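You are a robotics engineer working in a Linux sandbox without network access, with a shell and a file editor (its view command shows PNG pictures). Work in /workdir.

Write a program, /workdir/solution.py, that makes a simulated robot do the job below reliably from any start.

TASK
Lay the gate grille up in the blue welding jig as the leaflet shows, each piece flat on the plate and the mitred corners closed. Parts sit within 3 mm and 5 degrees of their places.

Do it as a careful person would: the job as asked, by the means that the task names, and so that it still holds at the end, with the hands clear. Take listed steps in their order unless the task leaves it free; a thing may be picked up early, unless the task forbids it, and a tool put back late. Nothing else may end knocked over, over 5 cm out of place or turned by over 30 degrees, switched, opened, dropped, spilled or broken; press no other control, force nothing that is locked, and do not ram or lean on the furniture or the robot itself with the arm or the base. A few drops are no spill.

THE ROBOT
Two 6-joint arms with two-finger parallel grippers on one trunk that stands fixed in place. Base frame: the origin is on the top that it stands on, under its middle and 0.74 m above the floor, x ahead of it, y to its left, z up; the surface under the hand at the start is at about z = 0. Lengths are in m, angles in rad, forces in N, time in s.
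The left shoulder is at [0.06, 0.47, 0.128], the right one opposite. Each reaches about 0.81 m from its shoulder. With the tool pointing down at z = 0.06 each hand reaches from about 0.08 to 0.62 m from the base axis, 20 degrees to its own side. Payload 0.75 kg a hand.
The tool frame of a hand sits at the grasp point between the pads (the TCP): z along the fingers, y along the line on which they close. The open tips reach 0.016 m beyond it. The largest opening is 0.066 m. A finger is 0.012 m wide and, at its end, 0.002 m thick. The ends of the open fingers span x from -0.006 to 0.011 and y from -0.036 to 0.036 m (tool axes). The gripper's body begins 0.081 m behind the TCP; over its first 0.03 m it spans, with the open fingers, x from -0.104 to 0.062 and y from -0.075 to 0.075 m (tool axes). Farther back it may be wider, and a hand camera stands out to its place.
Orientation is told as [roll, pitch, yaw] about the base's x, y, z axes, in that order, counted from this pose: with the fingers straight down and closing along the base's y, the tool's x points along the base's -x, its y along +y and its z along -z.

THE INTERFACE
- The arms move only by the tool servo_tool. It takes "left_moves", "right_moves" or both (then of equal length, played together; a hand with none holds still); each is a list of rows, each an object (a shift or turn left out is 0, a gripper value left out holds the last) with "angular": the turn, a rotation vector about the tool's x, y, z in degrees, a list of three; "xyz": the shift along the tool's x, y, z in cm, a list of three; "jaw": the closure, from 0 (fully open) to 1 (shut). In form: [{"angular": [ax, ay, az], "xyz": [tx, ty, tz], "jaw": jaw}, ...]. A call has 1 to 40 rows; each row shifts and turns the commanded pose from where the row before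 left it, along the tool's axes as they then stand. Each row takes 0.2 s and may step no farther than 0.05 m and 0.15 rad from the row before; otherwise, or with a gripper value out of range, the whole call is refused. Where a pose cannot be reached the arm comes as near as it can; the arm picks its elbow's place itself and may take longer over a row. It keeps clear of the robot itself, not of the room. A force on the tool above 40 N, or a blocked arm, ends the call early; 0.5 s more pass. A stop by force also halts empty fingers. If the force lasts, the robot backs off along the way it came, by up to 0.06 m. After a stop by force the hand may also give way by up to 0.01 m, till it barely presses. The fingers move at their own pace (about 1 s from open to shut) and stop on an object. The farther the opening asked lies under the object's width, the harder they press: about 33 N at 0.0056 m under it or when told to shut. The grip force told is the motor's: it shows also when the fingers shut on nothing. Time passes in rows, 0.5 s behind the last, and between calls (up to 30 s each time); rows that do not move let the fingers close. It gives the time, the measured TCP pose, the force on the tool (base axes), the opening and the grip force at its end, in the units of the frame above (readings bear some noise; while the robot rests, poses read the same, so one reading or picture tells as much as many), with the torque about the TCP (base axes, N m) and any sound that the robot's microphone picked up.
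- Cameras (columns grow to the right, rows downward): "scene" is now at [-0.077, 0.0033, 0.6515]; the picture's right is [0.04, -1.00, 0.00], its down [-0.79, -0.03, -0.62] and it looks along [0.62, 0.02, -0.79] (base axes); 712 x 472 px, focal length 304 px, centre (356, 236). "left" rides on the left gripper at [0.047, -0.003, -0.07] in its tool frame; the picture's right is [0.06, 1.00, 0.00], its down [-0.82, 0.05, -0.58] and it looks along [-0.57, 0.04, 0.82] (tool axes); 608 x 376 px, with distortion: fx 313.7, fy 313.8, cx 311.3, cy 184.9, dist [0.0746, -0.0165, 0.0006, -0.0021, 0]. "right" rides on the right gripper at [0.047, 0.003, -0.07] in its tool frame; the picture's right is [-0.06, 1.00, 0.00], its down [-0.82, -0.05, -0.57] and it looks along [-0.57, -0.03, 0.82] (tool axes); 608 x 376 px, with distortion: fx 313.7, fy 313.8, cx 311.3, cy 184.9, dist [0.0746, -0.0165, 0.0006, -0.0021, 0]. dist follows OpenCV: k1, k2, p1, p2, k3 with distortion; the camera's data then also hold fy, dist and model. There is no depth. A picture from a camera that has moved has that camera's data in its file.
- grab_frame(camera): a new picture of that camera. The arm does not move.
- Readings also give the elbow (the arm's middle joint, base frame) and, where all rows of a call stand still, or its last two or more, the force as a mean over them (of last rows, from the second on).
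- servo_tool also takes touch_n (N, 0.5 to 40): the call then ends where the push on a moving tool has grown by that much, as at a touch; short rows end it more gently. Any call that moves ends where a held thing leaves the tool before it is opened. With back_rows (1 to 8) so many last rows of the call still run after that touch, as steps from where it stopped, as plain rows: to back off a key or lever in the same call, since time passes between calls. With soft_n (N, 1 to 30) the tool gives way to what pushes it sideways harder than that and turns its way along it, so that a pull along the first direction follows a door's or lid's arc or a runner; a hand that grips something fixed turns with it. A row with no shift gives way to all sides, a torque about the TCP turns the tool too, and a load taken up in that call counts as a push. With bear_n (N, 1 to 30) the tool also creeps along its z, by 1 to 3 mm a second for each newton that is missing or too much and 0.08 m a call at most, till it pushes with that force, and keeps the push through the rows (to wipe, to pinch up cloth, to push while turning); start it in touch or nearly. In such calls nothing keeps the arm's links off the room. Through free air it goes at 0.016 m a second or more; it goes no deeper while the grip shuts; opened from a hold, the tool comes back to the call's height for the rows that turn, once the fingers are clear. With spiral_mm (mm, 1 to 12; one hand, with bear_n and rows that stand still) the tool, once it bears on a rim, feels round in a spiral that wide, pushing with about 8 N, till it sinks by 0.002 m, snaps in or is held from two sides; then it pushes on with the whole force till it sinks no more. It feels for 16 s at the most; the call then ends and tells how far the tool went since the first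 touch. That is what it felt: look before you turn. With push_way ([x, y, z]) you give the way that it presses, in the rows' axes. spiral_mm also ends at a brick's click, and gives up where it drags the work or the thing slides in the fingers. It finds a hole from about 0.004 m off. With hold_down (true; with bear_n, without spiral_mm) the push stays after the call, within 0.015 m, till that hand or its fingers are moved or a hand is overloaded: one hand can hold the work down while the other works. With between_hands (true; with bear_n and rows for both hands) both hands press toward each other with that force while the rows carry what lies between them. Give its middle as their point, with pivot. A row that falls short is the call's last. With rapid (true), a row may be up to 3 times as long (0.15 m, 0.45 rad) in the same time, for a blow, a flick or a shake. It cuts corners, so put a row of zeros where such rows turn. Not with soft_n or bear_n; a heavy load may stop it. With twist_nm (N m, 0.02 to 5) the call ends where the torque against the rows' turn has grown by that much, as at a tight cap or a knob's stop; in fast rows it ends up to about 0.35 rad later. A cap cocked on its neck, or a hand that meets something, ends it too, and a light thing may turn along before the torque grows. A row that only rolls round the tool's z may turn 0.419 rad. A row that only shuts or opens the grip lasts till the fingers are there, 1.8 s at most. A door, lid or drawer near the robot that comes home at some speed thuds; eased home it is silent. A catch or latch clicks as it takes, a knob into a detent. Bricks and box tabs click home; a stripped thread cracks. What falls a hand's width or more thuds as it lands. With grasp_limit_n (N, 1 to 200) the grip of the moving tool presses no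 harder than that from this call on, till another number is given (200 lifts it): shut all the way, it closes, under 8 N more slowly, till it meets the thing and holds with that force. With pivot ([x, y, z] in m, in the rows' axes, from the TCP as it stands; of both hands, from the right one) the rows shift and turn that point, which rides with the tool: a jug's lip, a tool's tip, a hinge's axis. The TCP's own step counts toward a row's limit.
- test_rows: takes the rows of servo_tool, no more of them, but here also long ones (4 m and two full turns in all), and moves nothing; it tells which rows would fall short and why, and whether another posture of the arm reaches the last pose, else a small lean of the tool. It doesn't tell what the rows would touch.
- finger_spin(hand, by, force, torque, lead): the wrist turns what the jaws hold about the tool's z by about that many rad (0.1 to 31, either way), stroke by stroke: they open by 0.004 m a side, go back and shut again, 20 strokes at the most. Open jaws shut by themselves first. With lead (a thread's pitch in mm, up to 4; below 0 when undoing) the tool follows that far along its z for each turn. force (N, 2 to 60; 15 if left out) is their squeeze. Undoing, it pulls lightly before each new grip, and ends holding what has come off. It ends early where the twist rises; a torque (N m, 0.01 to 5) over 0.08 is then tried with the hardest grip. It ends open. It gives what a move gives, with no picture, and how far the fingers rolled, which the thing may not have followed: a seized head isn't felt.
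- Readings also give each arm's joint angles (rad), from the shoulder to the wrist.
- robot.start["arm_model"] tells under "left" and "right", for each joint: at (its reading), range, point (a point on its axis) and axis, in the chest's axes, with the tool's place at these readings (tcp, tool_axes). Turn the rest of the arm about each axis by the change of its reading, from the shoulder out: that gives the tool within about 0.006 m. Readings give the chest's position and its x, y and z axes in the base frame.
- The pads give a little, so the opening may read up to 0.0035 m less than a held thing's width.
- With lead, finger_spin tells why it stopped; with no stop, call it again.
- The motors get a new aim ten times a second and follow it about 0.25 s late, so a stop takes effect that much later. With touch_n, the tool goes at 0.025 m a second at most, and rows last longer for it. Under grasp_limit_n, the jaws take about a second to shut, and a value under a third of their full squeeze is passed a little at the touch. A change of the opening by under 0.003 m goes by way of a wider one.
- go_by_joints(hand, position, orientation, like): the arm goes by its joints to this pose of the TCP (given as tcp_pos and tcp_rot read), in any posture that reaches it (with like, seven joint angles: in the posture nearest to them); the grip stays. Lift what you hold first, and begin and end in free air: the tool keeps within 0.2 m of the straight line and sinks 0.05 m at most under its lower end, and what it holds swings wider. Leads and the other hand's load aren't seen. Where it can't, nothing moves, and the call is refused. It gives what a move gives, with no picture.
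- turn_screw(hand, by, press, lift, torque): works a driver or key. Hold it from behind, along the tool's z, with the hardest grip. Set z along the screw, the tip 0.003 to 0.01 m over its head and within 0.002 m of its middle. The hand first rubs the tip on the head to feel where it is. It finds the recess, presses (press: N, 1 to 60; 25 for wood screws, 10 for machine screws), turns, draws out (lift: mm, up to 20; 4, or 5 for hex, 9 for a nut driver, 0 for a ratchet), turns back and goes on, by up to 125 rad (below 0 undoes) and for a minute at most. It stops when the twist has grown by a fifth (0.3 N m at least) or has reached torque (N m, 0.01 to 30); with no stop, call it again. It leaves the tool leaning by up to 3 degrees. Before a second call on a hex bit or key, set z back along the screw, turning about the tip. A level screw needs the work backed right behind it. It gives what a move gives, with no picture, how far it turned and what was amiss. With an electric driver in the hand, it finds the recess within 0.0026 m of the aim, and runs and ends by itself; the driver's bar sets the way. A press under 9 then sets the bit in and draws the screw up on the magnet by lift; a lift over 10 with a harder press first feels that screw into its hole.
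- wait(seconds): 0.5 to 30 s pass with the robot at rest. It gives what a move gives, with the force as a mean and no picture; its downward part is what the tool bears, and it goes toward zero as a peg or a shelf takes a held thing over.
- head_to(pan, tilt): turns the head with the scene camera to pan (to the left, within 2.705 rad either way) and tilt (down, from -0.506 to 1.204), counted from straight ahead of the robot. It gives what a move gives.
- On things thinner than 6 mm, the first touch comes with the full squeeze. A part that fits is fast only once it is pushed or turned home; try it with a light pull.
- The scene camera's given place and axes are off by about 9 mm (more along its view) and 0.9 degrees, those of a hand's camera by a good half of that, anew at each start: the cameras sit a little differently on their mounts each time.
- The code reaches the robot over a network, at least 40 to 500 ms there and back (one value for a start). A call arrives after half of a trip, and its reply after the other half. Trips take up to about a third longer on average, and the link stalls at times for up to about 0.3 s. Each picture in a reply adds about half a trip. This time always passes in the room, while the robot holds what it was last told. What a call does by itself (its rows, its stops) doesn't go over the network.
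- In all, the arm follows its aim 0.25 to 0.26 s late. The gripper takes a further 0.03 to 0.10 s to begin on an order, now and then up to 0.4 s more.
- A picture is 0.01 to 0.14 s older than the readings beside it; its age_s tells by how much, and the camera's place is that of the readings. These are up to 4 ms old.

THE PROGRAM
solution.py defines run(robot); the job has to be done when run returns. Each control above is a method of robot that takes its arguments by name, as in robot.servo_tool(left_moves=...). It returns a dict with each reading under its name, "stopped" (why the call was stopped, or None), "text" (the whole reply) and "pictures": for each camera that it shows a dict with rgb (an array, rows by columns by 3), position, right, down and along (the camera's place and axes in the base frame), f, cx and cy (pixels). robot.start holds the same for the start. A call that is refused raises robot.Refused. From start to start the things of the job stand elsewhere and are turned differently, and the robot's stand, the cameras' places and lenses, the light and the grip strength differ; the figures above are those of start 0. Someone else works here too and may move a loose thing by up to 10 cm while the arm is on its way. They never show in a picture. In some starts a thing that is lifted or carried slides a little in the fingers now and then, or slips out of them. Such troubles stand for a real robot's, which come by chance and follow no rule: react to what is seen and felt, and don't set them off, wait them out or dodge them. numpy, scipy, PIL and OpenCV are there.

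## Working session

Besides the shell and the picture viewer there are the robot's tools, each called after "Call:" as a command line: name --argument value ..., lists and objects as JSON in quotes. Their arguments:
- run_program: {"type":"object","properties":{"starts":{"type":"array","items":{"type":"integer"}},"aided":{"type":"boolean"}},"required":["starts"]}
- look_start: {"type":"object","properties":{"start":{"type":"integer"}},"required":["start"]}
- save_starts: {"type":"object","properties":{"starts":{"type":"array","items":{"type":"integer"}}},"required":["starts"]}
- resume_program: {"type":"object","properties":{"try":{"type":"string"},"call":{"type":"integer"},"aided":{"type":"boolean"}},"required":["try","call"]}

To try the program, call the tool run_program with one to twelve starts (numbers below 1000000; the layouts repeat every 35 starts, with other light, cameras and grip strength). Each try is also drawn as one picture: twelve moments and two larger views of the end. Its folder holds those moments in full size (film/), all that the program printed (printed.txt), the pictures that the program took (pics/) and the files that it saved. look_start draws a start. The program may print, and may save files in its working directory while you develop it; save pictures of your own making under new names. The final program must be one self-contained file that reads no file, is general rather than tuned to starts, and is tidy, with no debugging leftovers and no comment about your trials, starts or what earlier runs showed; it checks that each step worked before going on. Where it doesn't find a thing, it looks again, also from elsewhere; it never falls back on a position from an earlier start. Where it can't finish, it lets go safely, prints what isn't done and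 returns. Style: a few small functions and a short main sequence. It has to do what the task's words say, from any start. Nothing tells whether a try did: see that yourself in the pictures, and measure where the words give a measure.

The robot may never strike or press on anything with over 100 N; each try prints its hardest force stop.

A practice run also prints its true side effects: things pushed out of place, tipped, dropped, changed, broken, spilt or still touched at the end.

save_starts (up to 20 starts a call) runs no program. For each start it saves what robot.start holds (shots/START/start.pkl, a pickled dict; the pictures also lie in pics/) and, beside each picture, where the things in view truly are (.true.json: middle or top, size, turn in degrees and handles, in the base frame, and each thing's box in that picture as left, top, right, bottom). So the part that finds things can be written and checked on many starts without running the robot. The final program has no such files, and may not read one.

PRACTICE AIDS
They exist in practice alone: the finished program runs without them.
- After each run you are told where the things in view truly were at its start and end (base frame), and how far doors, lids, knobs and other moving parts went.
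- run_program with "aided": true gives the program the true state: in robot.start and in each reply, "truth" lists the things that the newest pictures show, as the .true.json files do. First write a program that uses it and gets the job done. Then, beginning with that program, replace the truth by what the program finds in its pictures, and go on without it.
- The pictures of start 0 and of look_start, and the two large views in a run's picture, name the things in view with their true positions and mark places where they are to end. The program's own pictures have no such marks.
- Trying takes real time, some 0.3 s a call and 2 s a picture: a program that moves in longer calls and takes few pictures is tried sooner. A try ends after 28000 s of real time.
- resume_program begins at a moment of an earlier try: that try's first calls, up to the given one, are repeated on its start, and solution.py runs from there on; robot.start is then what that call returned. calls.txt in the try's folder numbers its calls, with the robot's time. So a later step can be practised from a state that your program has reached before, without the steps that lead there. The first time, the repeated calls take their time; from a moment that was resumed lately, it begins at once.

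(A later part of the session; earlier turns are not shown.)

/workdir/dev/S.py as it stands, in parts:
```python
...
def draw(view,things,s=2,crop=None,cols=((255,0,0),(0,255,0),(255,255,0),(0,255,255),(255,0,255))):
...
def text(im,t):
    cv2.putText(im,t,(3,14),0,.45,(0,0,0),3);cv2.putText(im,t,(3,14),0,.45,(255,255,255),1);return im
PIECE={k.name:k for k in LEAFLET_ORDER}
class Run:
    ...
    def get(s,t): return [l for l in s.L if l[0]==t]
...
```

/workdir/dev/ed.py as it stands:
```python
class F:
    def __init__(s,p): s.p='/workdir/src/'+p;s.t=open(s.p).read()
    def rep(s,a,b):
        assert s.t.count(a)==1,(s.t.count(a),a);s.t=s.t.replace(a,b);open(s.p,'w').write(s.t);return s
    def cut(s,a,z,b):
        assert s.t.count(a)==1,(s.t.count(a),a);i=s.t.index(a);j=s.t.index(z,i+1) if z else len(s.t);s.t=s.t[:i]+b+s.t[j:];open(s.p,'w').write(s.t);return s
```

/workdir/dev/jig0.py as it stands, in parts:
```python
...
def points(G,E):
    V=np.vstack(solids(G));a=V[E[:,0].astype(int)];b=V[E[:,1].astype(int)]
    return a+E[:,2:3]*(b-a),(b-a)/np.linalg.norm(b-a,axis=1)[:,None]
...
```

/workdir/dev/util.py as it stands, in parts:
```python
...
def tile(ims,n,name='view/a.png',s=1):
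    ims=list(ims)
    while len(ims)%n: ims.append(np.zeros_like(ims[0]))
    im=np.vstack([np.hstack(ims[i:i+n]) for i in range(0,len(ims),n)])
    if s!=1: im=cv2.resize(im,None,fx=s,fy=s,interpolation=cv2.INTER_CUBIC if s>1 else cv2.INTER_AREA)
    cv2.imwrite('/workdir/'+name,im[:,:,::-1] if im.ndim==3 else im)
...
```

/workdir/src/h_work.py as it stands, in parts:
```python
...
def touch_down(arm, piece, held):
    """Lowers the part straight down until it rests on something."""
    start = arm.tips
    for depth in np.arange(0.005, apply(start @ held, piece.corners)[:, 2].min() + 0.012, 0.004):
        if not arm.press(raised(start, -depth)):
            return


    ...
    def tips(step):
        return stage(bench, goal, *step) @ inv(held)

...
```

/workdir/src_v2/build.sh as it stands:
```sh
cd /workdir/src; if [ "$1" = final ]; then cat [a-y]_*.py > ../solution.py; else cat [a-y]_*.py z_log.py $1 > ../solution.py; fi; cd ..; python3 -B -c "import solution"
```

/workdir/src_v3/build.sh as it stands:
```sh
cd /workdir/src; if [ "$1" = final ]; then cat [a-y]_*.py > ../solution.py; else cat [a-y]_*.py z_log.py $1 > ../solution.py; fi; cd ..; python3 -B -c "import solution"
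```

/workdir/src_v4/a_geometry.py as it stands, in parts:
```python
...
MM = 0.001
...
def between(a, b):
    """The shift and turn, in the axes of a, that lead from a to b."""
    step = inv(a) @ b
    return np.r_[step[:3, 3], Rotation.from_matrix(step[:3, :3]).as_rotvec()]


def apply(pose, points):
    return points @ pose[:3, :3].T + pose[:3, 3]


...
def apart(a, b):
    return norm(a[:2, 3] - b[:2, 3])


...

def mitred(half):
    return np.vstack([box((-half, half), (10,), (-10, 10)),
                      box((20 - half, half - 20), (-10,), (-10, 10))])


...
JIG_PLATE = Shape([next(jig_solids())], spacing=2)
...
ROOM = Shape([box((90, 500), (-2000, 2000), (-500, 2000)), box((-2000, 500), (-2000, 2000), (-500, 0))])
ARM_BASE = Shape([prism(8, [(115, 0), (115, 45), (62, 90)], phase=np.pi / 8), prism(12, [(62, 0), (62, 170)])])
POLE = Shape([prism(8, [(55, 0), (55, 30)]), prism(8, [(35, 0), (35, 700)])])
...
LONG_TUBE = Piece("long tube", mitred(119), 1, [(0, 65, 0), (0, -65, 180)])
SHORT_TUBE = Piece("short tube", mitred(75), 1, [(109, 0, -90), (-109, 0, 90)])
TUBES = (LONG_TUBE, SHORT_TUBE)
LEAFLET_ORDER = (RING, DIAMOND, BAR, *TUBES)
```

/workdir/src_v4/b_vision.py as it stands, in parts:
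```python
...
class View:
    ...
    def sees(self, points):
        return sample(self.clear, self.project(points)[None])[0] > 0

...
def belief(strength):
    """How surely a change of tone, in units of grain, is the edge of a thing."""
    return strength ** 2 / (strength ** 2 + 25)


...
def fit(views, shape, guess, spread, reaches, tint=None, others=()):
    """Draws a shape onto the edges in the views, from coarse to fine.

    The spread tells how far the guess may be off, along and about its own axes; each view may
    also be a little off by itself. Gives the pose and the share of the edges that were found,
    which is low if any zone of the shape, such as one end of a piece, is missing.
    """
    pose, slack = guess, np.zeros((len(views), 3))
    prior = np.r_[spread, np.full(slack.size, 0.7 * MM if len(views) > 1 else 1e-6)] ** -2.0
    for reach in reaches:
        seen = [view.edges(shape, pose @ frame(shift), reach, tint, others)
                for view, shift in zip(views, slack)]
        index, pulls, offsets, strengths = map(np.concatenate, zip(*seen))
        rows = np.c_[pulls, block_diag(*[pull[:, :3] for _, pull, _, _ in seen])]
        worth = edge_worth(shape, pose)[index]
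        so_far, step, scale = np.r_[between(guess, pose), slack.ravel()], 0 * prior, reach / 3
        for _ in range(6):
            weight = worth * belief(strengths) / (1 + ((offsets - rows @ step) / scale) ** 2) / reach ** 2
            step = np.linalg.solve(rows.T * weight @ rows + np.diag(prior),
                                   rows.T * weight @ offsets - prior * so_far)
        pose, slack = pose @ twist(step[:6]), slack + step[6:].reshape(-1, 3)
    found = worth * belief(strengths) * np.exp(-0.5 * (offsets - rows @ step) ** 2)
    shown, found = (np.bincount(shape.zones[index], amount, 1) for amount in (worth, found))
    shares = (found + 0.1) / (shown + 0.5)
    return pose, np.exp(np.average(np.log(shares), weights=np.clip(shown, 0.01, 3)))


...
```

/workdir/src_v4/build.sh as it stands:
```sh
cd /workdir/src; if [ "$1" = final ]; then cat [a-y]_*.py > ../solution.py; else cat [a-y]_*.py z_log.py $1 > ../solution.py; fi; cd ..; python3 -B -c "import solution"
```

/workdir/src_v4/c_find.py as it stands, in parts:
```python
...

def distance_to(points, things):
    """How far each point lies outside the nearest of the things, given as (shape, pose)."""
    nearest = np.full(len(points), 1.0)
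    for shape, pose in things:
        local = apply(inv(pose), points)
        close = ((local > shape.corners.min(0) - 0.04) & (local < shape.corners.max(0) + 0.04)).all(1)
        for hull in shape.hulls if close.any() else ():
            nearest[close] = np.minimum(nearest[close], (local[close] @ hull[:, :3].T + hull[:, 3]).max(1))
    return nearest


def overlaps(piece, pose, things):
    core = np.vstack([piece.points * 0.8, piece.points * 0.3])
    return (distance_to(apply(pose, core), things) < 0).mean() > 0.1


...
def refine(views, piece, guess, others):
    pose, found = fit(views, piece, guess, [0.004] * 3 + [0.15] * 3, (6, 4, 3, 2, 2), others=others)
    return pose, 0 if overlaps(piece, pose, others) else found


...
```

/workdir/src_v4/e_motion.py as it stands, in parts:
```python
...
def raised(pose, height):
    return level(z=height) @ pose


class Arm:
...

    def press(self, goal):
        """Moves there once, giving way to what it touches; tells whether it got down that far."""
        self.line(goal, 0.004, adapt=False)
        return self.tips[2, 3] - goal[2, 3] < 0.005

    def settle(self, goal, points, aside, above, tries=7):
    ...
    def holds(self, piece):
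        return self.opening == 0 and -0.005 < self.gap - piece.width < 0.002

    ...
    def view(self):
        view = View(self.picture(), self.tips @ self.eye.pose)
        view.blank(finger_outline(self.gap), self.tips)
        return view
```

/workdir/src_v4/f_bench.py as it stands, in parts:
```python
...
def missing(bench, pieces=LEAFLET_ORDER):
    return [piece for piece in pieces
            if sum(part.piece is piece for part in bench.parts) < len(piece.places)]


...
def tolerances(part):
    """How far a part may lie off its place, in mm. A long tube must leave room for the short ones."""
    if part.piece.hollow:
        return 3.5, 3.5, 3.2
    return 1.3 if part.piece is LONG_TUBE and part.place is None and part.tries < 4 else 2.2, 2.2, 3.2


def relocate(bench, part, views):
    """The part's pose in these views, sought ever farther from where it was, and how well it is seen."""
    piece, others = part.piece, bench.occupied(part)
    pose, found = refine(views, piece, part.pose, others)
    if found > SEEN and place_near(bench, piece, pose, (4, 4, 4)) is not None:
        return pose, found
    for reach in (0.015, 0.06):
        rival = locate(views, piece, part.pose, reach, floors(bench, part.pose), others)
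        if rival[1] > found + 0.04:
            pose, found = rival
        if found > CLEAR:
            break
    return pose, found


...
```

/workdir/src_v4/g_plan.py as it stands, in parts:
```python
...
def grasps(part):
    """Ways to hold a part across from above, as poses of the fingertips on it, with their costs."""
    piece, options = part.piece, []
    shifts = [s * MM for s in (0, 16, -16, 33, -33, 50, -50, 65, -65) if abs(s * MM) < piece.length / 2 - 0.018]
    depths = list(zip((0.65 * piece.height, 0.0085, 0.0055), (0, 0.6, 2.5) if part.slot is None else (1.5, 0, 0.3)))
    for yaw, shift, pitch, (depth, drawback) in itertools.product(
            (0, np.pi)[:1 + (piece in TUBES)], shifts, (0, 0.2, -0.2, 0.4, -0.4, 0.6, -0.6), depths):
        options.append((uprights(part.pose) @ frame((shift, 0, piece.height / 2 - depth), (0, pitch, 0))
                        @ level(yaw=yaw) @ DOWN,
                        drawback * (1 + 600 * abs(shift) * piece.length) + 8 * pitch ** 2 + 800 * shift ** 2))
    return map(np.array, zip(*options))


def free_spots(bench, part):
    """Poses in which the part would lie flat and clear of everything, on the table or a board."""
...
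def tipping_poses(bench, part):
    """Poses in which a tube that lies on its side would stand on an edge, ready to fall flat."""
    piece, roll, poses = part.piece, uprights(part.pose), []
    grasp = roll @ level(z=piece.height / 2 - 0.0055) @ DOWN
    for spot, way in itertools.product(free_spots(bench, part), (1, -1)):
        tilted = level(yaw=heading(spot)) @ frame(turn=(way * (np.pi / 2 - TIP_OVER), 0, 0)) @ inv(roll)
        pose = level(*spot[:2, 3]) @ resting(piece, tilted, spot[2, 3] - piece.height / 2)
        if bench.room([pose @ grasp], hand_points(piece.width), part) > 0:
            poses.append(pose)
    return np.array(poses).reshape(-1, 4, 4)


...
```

View /workdir/view/a.png

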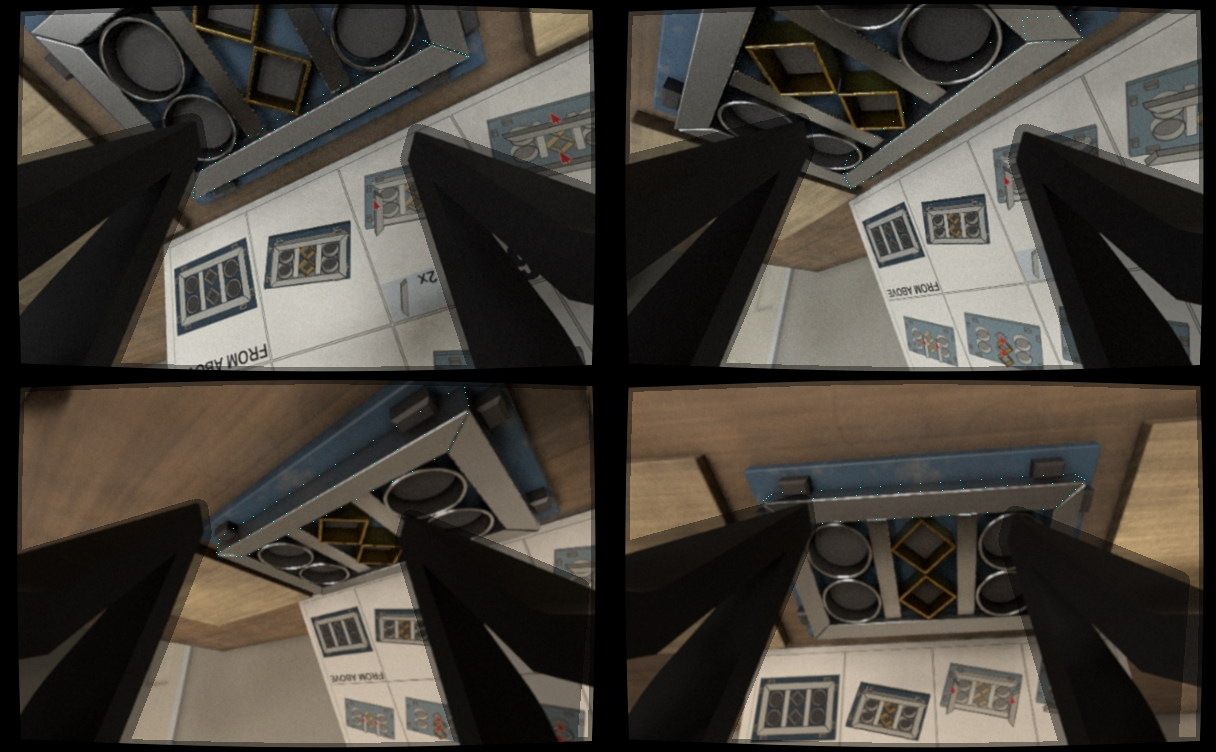

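```bash
cd /workdir/dev && python3 - <<'E'
from ed import F
F('b_vision.py').rep('''    found = worth * belief(strengths) * np.exp''','''    worth = worth * (distance_to(apply(pose, shape.points[index]), others) > 0.0022)
    found = worth * belief(strengths) * np.exp''').rep('''    which is low if any zone of the shape, such as one end of a piece, is missing.
''','''    which is low if any zone of the shape, such as one end of a piece, is missing. Edges that
    abut on one of the other things do not count.
''')
c=F('c_find.py');i=c.t.index('def distance_to');j=c.t.index('def overlaps');fn=c.t[i:j];c.rep(fn,'')
F('a_geometry.py').rep('def mitred(half):',fn+'def mitred(half):').rep('[(115, 0), (115, 45), (62, 90)]','[(112, 0), (112, 10), (62, 78)]')
F('e_motion.py').rep('self.gap - piece.width < 0.002','self.gap - piece.width < 0.006').rep('''        return self.tips[2, 3] - goal[2, 3] < 0.005
''','''        return self.tips[2, 3] - goal[2, 3] < 0.005 and self.reply[self.side + "_contact_force"][2] < most
''').rep('def press(self, goal):','def press(self, goal, most=15):').rep('''"""Moves there once, giving way to what it touches; tells whether it got down that far."""''','''"""Moves there once; tells whether it got down that far, bearing on with at most so many newtons."""''')
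F('h_work.py').rep('if not arm.press(raised(start, -depth)):','if not arm.press(raised(start, -depth), most=8):')
F('f_bench.py').cut('''    return 1.3 if part.piece is LONG_TUBE''','def relocate','''    if part.piece is LONG_TUBE:
        return 1.3 if part.place is None and part.tries < 4 else 2.2, 2.2, 3.2
    return 1.9, 2.2, 3.2


''')
g=F('g_plan.py')
g.cut('    shifts = [s * MM','    depths =','''    farthest = max(abs(piece.corners[:, 0]).min() - 0.007, 0)
    shifts = np.unique(np.clip(np.outer((MM, -MM), (0, 16, 33, 50, 65, 85)), -farthest, farthest))
''').rep('(0, 0.2, -0.2, 0.4, -0.4, 0.6, -0.6)','(0, 0.2, -0.2, 0.4, -0.4, 0.6, -0.6, 0.75, -0.75)')
g.rep('''    """Poses in which a tube that lies on its side would stand on an edge, ready to fall flat."""
''','''    """Poses in which a tube that lies on its side would stand on an edge, ready to fall flat.

    It is turned back the way that it would have tumbled off its board.
    """
''').rep('''    for spot, way in itertools.product(free_spots(bench, part), (1, -1)):
''','''    board = min(bench.boards, key=lambda board: apart(board, part.pose), default=bench.jig)
    way = -1 if (inv(part.pose @ roll) @ board)[1, 3] > 0 else 1
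    for spot in free_spots(bench, part):
''')
E
cat > c7.py <<'E'
from S import *
P={k:[] for k in PIECE};A={k:[] for k in PIECE}
for run in sys.argv[1:]:
    R=Run(run)
    for _,name,before,views,pose,others in R.get('review'):
        k=PIECE[name]
        if min(apart(pose,R.jig@q) for q in k.places)>.003 or apart(pose,before)>.005: continue
        V=[R.view(pk) for pk in views[:2]];O=[(PIECE[n],T) for n,T in others]+[(JIG_PLATE,raised(R.jig,-.003))]
        P[name].append(refine(V,k,before,O)[1]);O.append((k,pose))
        for a in LEAFLET_ORDER:
            for q in a.places:
                q=R.jig@q
                if min(apart(q,T) for _,T in O)>.02 and np.mean([v.sees(apply(q,a.points)).mean() for v in V])>.75: A[a.name].append(refine(V,a,q,O)[1])
for k in P: print(k,len(P[k]),np.sort(P[k])[:4]*100,'absent',len(A[k]),np.sort(A[k])[-5:]*100)
E
(OMP_NUM_THREADS=1 python3 c7.py 019_start{228,269,220,221,222,223,237,238} > /tmp/p1a.txt 2>&1 & OMP_NUM_THREADS=1 python3 p1.py 8 9 17 20 26 24 21 > /tmp/p1b.txt 2>&1; wait); cat /tmp/p1a.txt /tmp/p1b.txt | sed 's/ b:[LR]d8//g' | cut -c1-120
```

```text
ring 32 [65.6 66.6 67.8 68. ] absent 8 [16.3 17.4 19.  20.4 20.5]
diamond 16 [66.7 68.5 69.2 72.3] absent 19 [13.7 14.6 14.9 16.1 17.8]
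bar 17 [45.7 62.6 64.6 65.3] absent 49 [12.6 13.5 16.8 17.5 22.8]
long tube 73 [62.5 64.4 64.6 65. ] absent 15 [20.3 22.6 27.  31.7 38.2]
short tube 51 [46.1 49.1 49.4 53.2] absent 26 [36.8 38.1 40.2 40.8 49.5]
8 10s d:Rp11 d:Rd8p22 l:Ls16p11 l:Ls-16p11 s:Ld8 s:Ls-16Rd8
9 9s r:Rp11 l:Ls16p11 l:Ls16p11 s:Ld8 s:Ld8~Ld8
17 22s r:Rp11 r:Rp22 b:Rd5p11 l:Ls-16p11 l:Ls-16p11 s:Ld8ROLL0.3~Ld8 s:LRd8
20 11s r:Rp11 l:Ld8~Ls16p11 l:Ls-16p11 s:Ld8 s:LRd8
26 11s r:Rp22 b:Rd5p11 l:Ls-16d8~Ls-16p11 l:Ls16p11 s:Ld8 s:LRd8
24 18s r:Lp22 r:Rp22 d:Rs-12 d:Rs12p11 b:Rs-16p11L l:Ls-65p22Ls-16p11 l:Ls16p11 s:Ld8 s:Ld8p11
21 11s r:Rp11 r:RL r:RL d:Rp22 d:Rd8p22 b:Ld5p11 l:Ls-16p11 l:Ls-16p11 s:Ld8 s:Ld8
```

```bash
cd /workdir/dev && python3 - <<'E'
from ed import F
F('g_plan.py').rep('''                        drawback * (1 + 600 * abs(shift) * piece.length) + 8 * pitch ** 2 + 800 * shift ** 2))
''','''                        drawback * (1 + 600 * abs(shift) * piece.length) + 8 * pitch ** 2
                        + (10000 if piece.hollow else 800) * shift ** 2))
''')
E
cat > c8.py <<'E'
from S import *
X=[]
for run in sys.argv[1:]:
    R=Run(run)
    for _,name,before,views,pose,others in R.get('review'):
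        k=PIECE[name]
        if k not in TUBES or min(apart(pose,R.jig@q) for q in k.places)>.003 or apart(pose,before)>.005: continue
        V=[R.view(pk) for pk in views[:2]];O=[(PIECE[n],T) for n,T in others]+[(JIG_PLATE,raised(R.jig,-.003))];a=SHORT_TUBE
        if k is a: p,f=refine(V,k,before,O);X.append((f,1,V,p,between(pose,p)*U))
        O.append((k,pose))
        for q in a.places:
            q=R.jig@q
            if min(apart(q,T) for _,T in O)>.02 and np.mean([v.sees(apply(q,a.points)).mean() for v in V])>.75: p,f=refine(V,a,q,O);X.append((f,0,V,p,between(q,p)*U))
X.sort(key=lambda x:x[0]);ims=[]
for f,pr,V,p,d in [x for x in X if x[1]][:4]+[x for x in X if not x[1]][-2:]:
    print(pr,'%.2f'%f,d);ims+=[text(draw(v,[(JIG_PLATE,p)][:0]+[(SHORT_TUBE,p)],1.5,(p[:3,3],450,300))[::1,75:375],'%d %.2f'%(pr,f)) for v in V]
tile([np.ascontiguousarray(i) for i in ims],4)
E
sed -i 's/\[::1,75:375\]/[:,75:375].copy()/' c8.py; OMP_NUM_THREADS=1 python3 c8.py 019_start{228,269,220,221,222,223,237,238}
```

```text
1 0.46 [-0.2 -0.   0.9  0.1 -0.  -0. ]
1 0.49 [-0.2  0.1  1.   0.4  0.  -0. ]
1 0.49 [-0.1  0.   0.9  0.2  0.  -0. ]
1 0.53 [-0.1  0.1  0.8  0.3  0.   0. ]
0 0.41 [ 0.5  1.4  2.2  7.8  1.  -0.5]
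0 0.49 [-0.6 -2.  -2.  -1.4 -1.5 -0.9]
```

View /workdir/view/a.png

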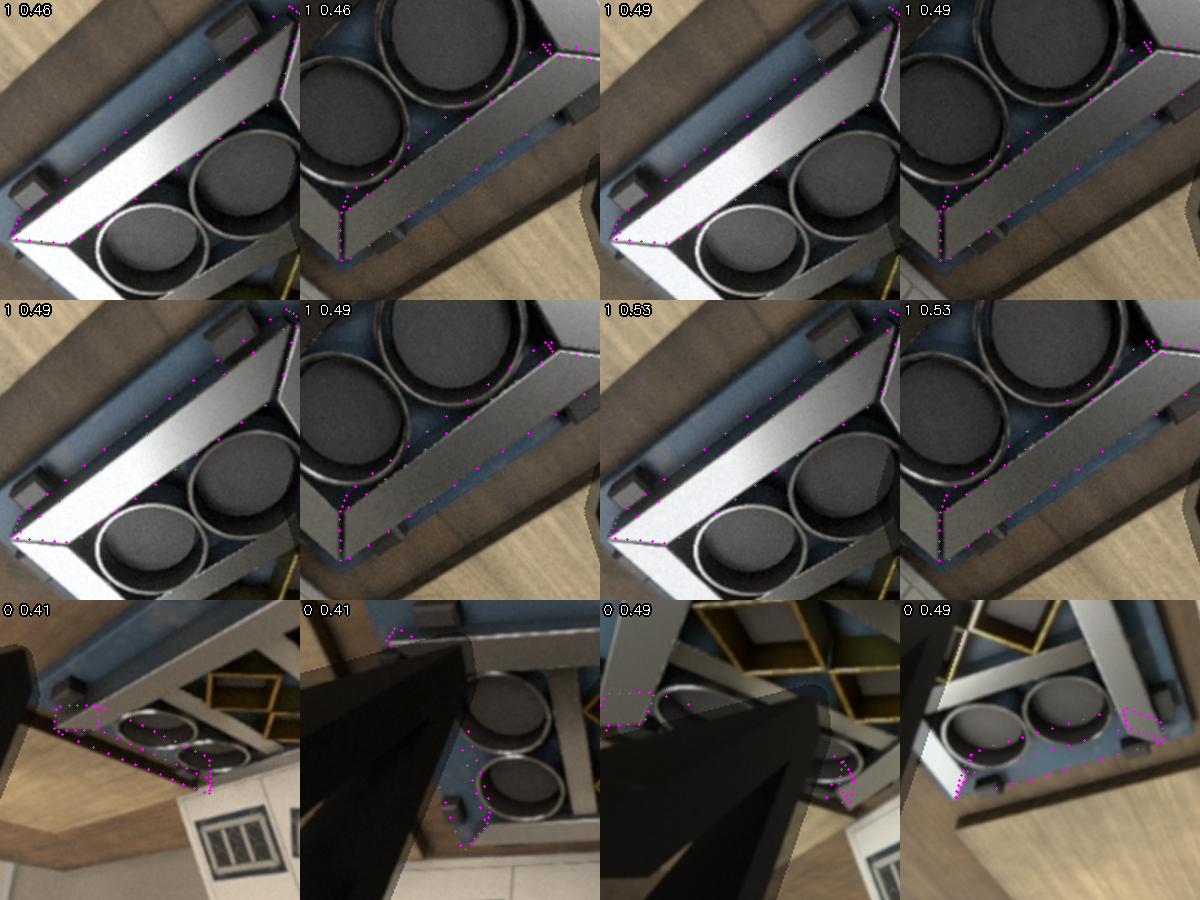

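```bash
cd /workdir/dev && python3 - <<'E'
from ed import F
F('b_vision.py').rep('''    worth = worth * (distance_to(apply(pose, shape.points[index]), others) > 0.0022)
''','''    if isinstance(shape, Piece):
        worth *= (shape.zones[index] == 1) | (distance_to(apply(pose, shape.points[index]), others) > 0.0045)
''').rep('''is missing. Edges that
    abut on one of the other things do not count.''','''is missing. An end that
    abuts on one of the other things does not count.''')
E
(OMP_NUM_THREADS=1 python3 c7.py 019_start{228,269,220,221,222,223,237,238} > /tmp/p1a.txt 2>&1 & OMP_NUM_THREADS=1 python3 c7.py 018_start{195,210,214,215,216,217,219,234} > /tmp/p1b.txt 2>&1; wait); cat /tmp/p1a.txt /tmp/p1b.txt; cd ..; sh src/build.sh; cp -r src src_v5
```

```text
ring 32 [65.  67.5 67.7 67.9] absent 8 [16.6 18.6 18.7 20.6 21.7]
diamond 16 [68.2 68.9 72.  74.3] absent 19 [12.3 12.4 13.  15.4 16.4]
bar 17 [46.4 63.1 64.3 66.2] absent 49 [14.9 16.4 16.8 18.1 22.3]
long tube 73 [63.4 64.1 65.3 65.4] absent 15 [21.9 22.5 28.3 31.7 39.1]
short tube 51 [59.3 69.9 74.6 76.1] absent 26 [40.5 41.4 41.8 46.5 48.4]
ring 32 [64.3 65.1 66.4 67.5] absent 10 [16.9 17.9 19.4 20.8 29.1]
diamond 16 [64.1 64.8 72.2 73. ] absent 21 [14.7 17.9 18.3 20.4 21.8]
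bar 17 [68.1 68.9 71.3 73.5] absent 51 [16.3 16.7 17.9 22.  23.7]
long tube 72 [60.9 66.4 68.1 68.6] absent 12 [24.5 24.6 26.7 27.6 36.7]
short tube 47 [66.6 75.3 78.2 78.4] absent 22 [47.5 47.8 48.3 48.6 56.7]
```

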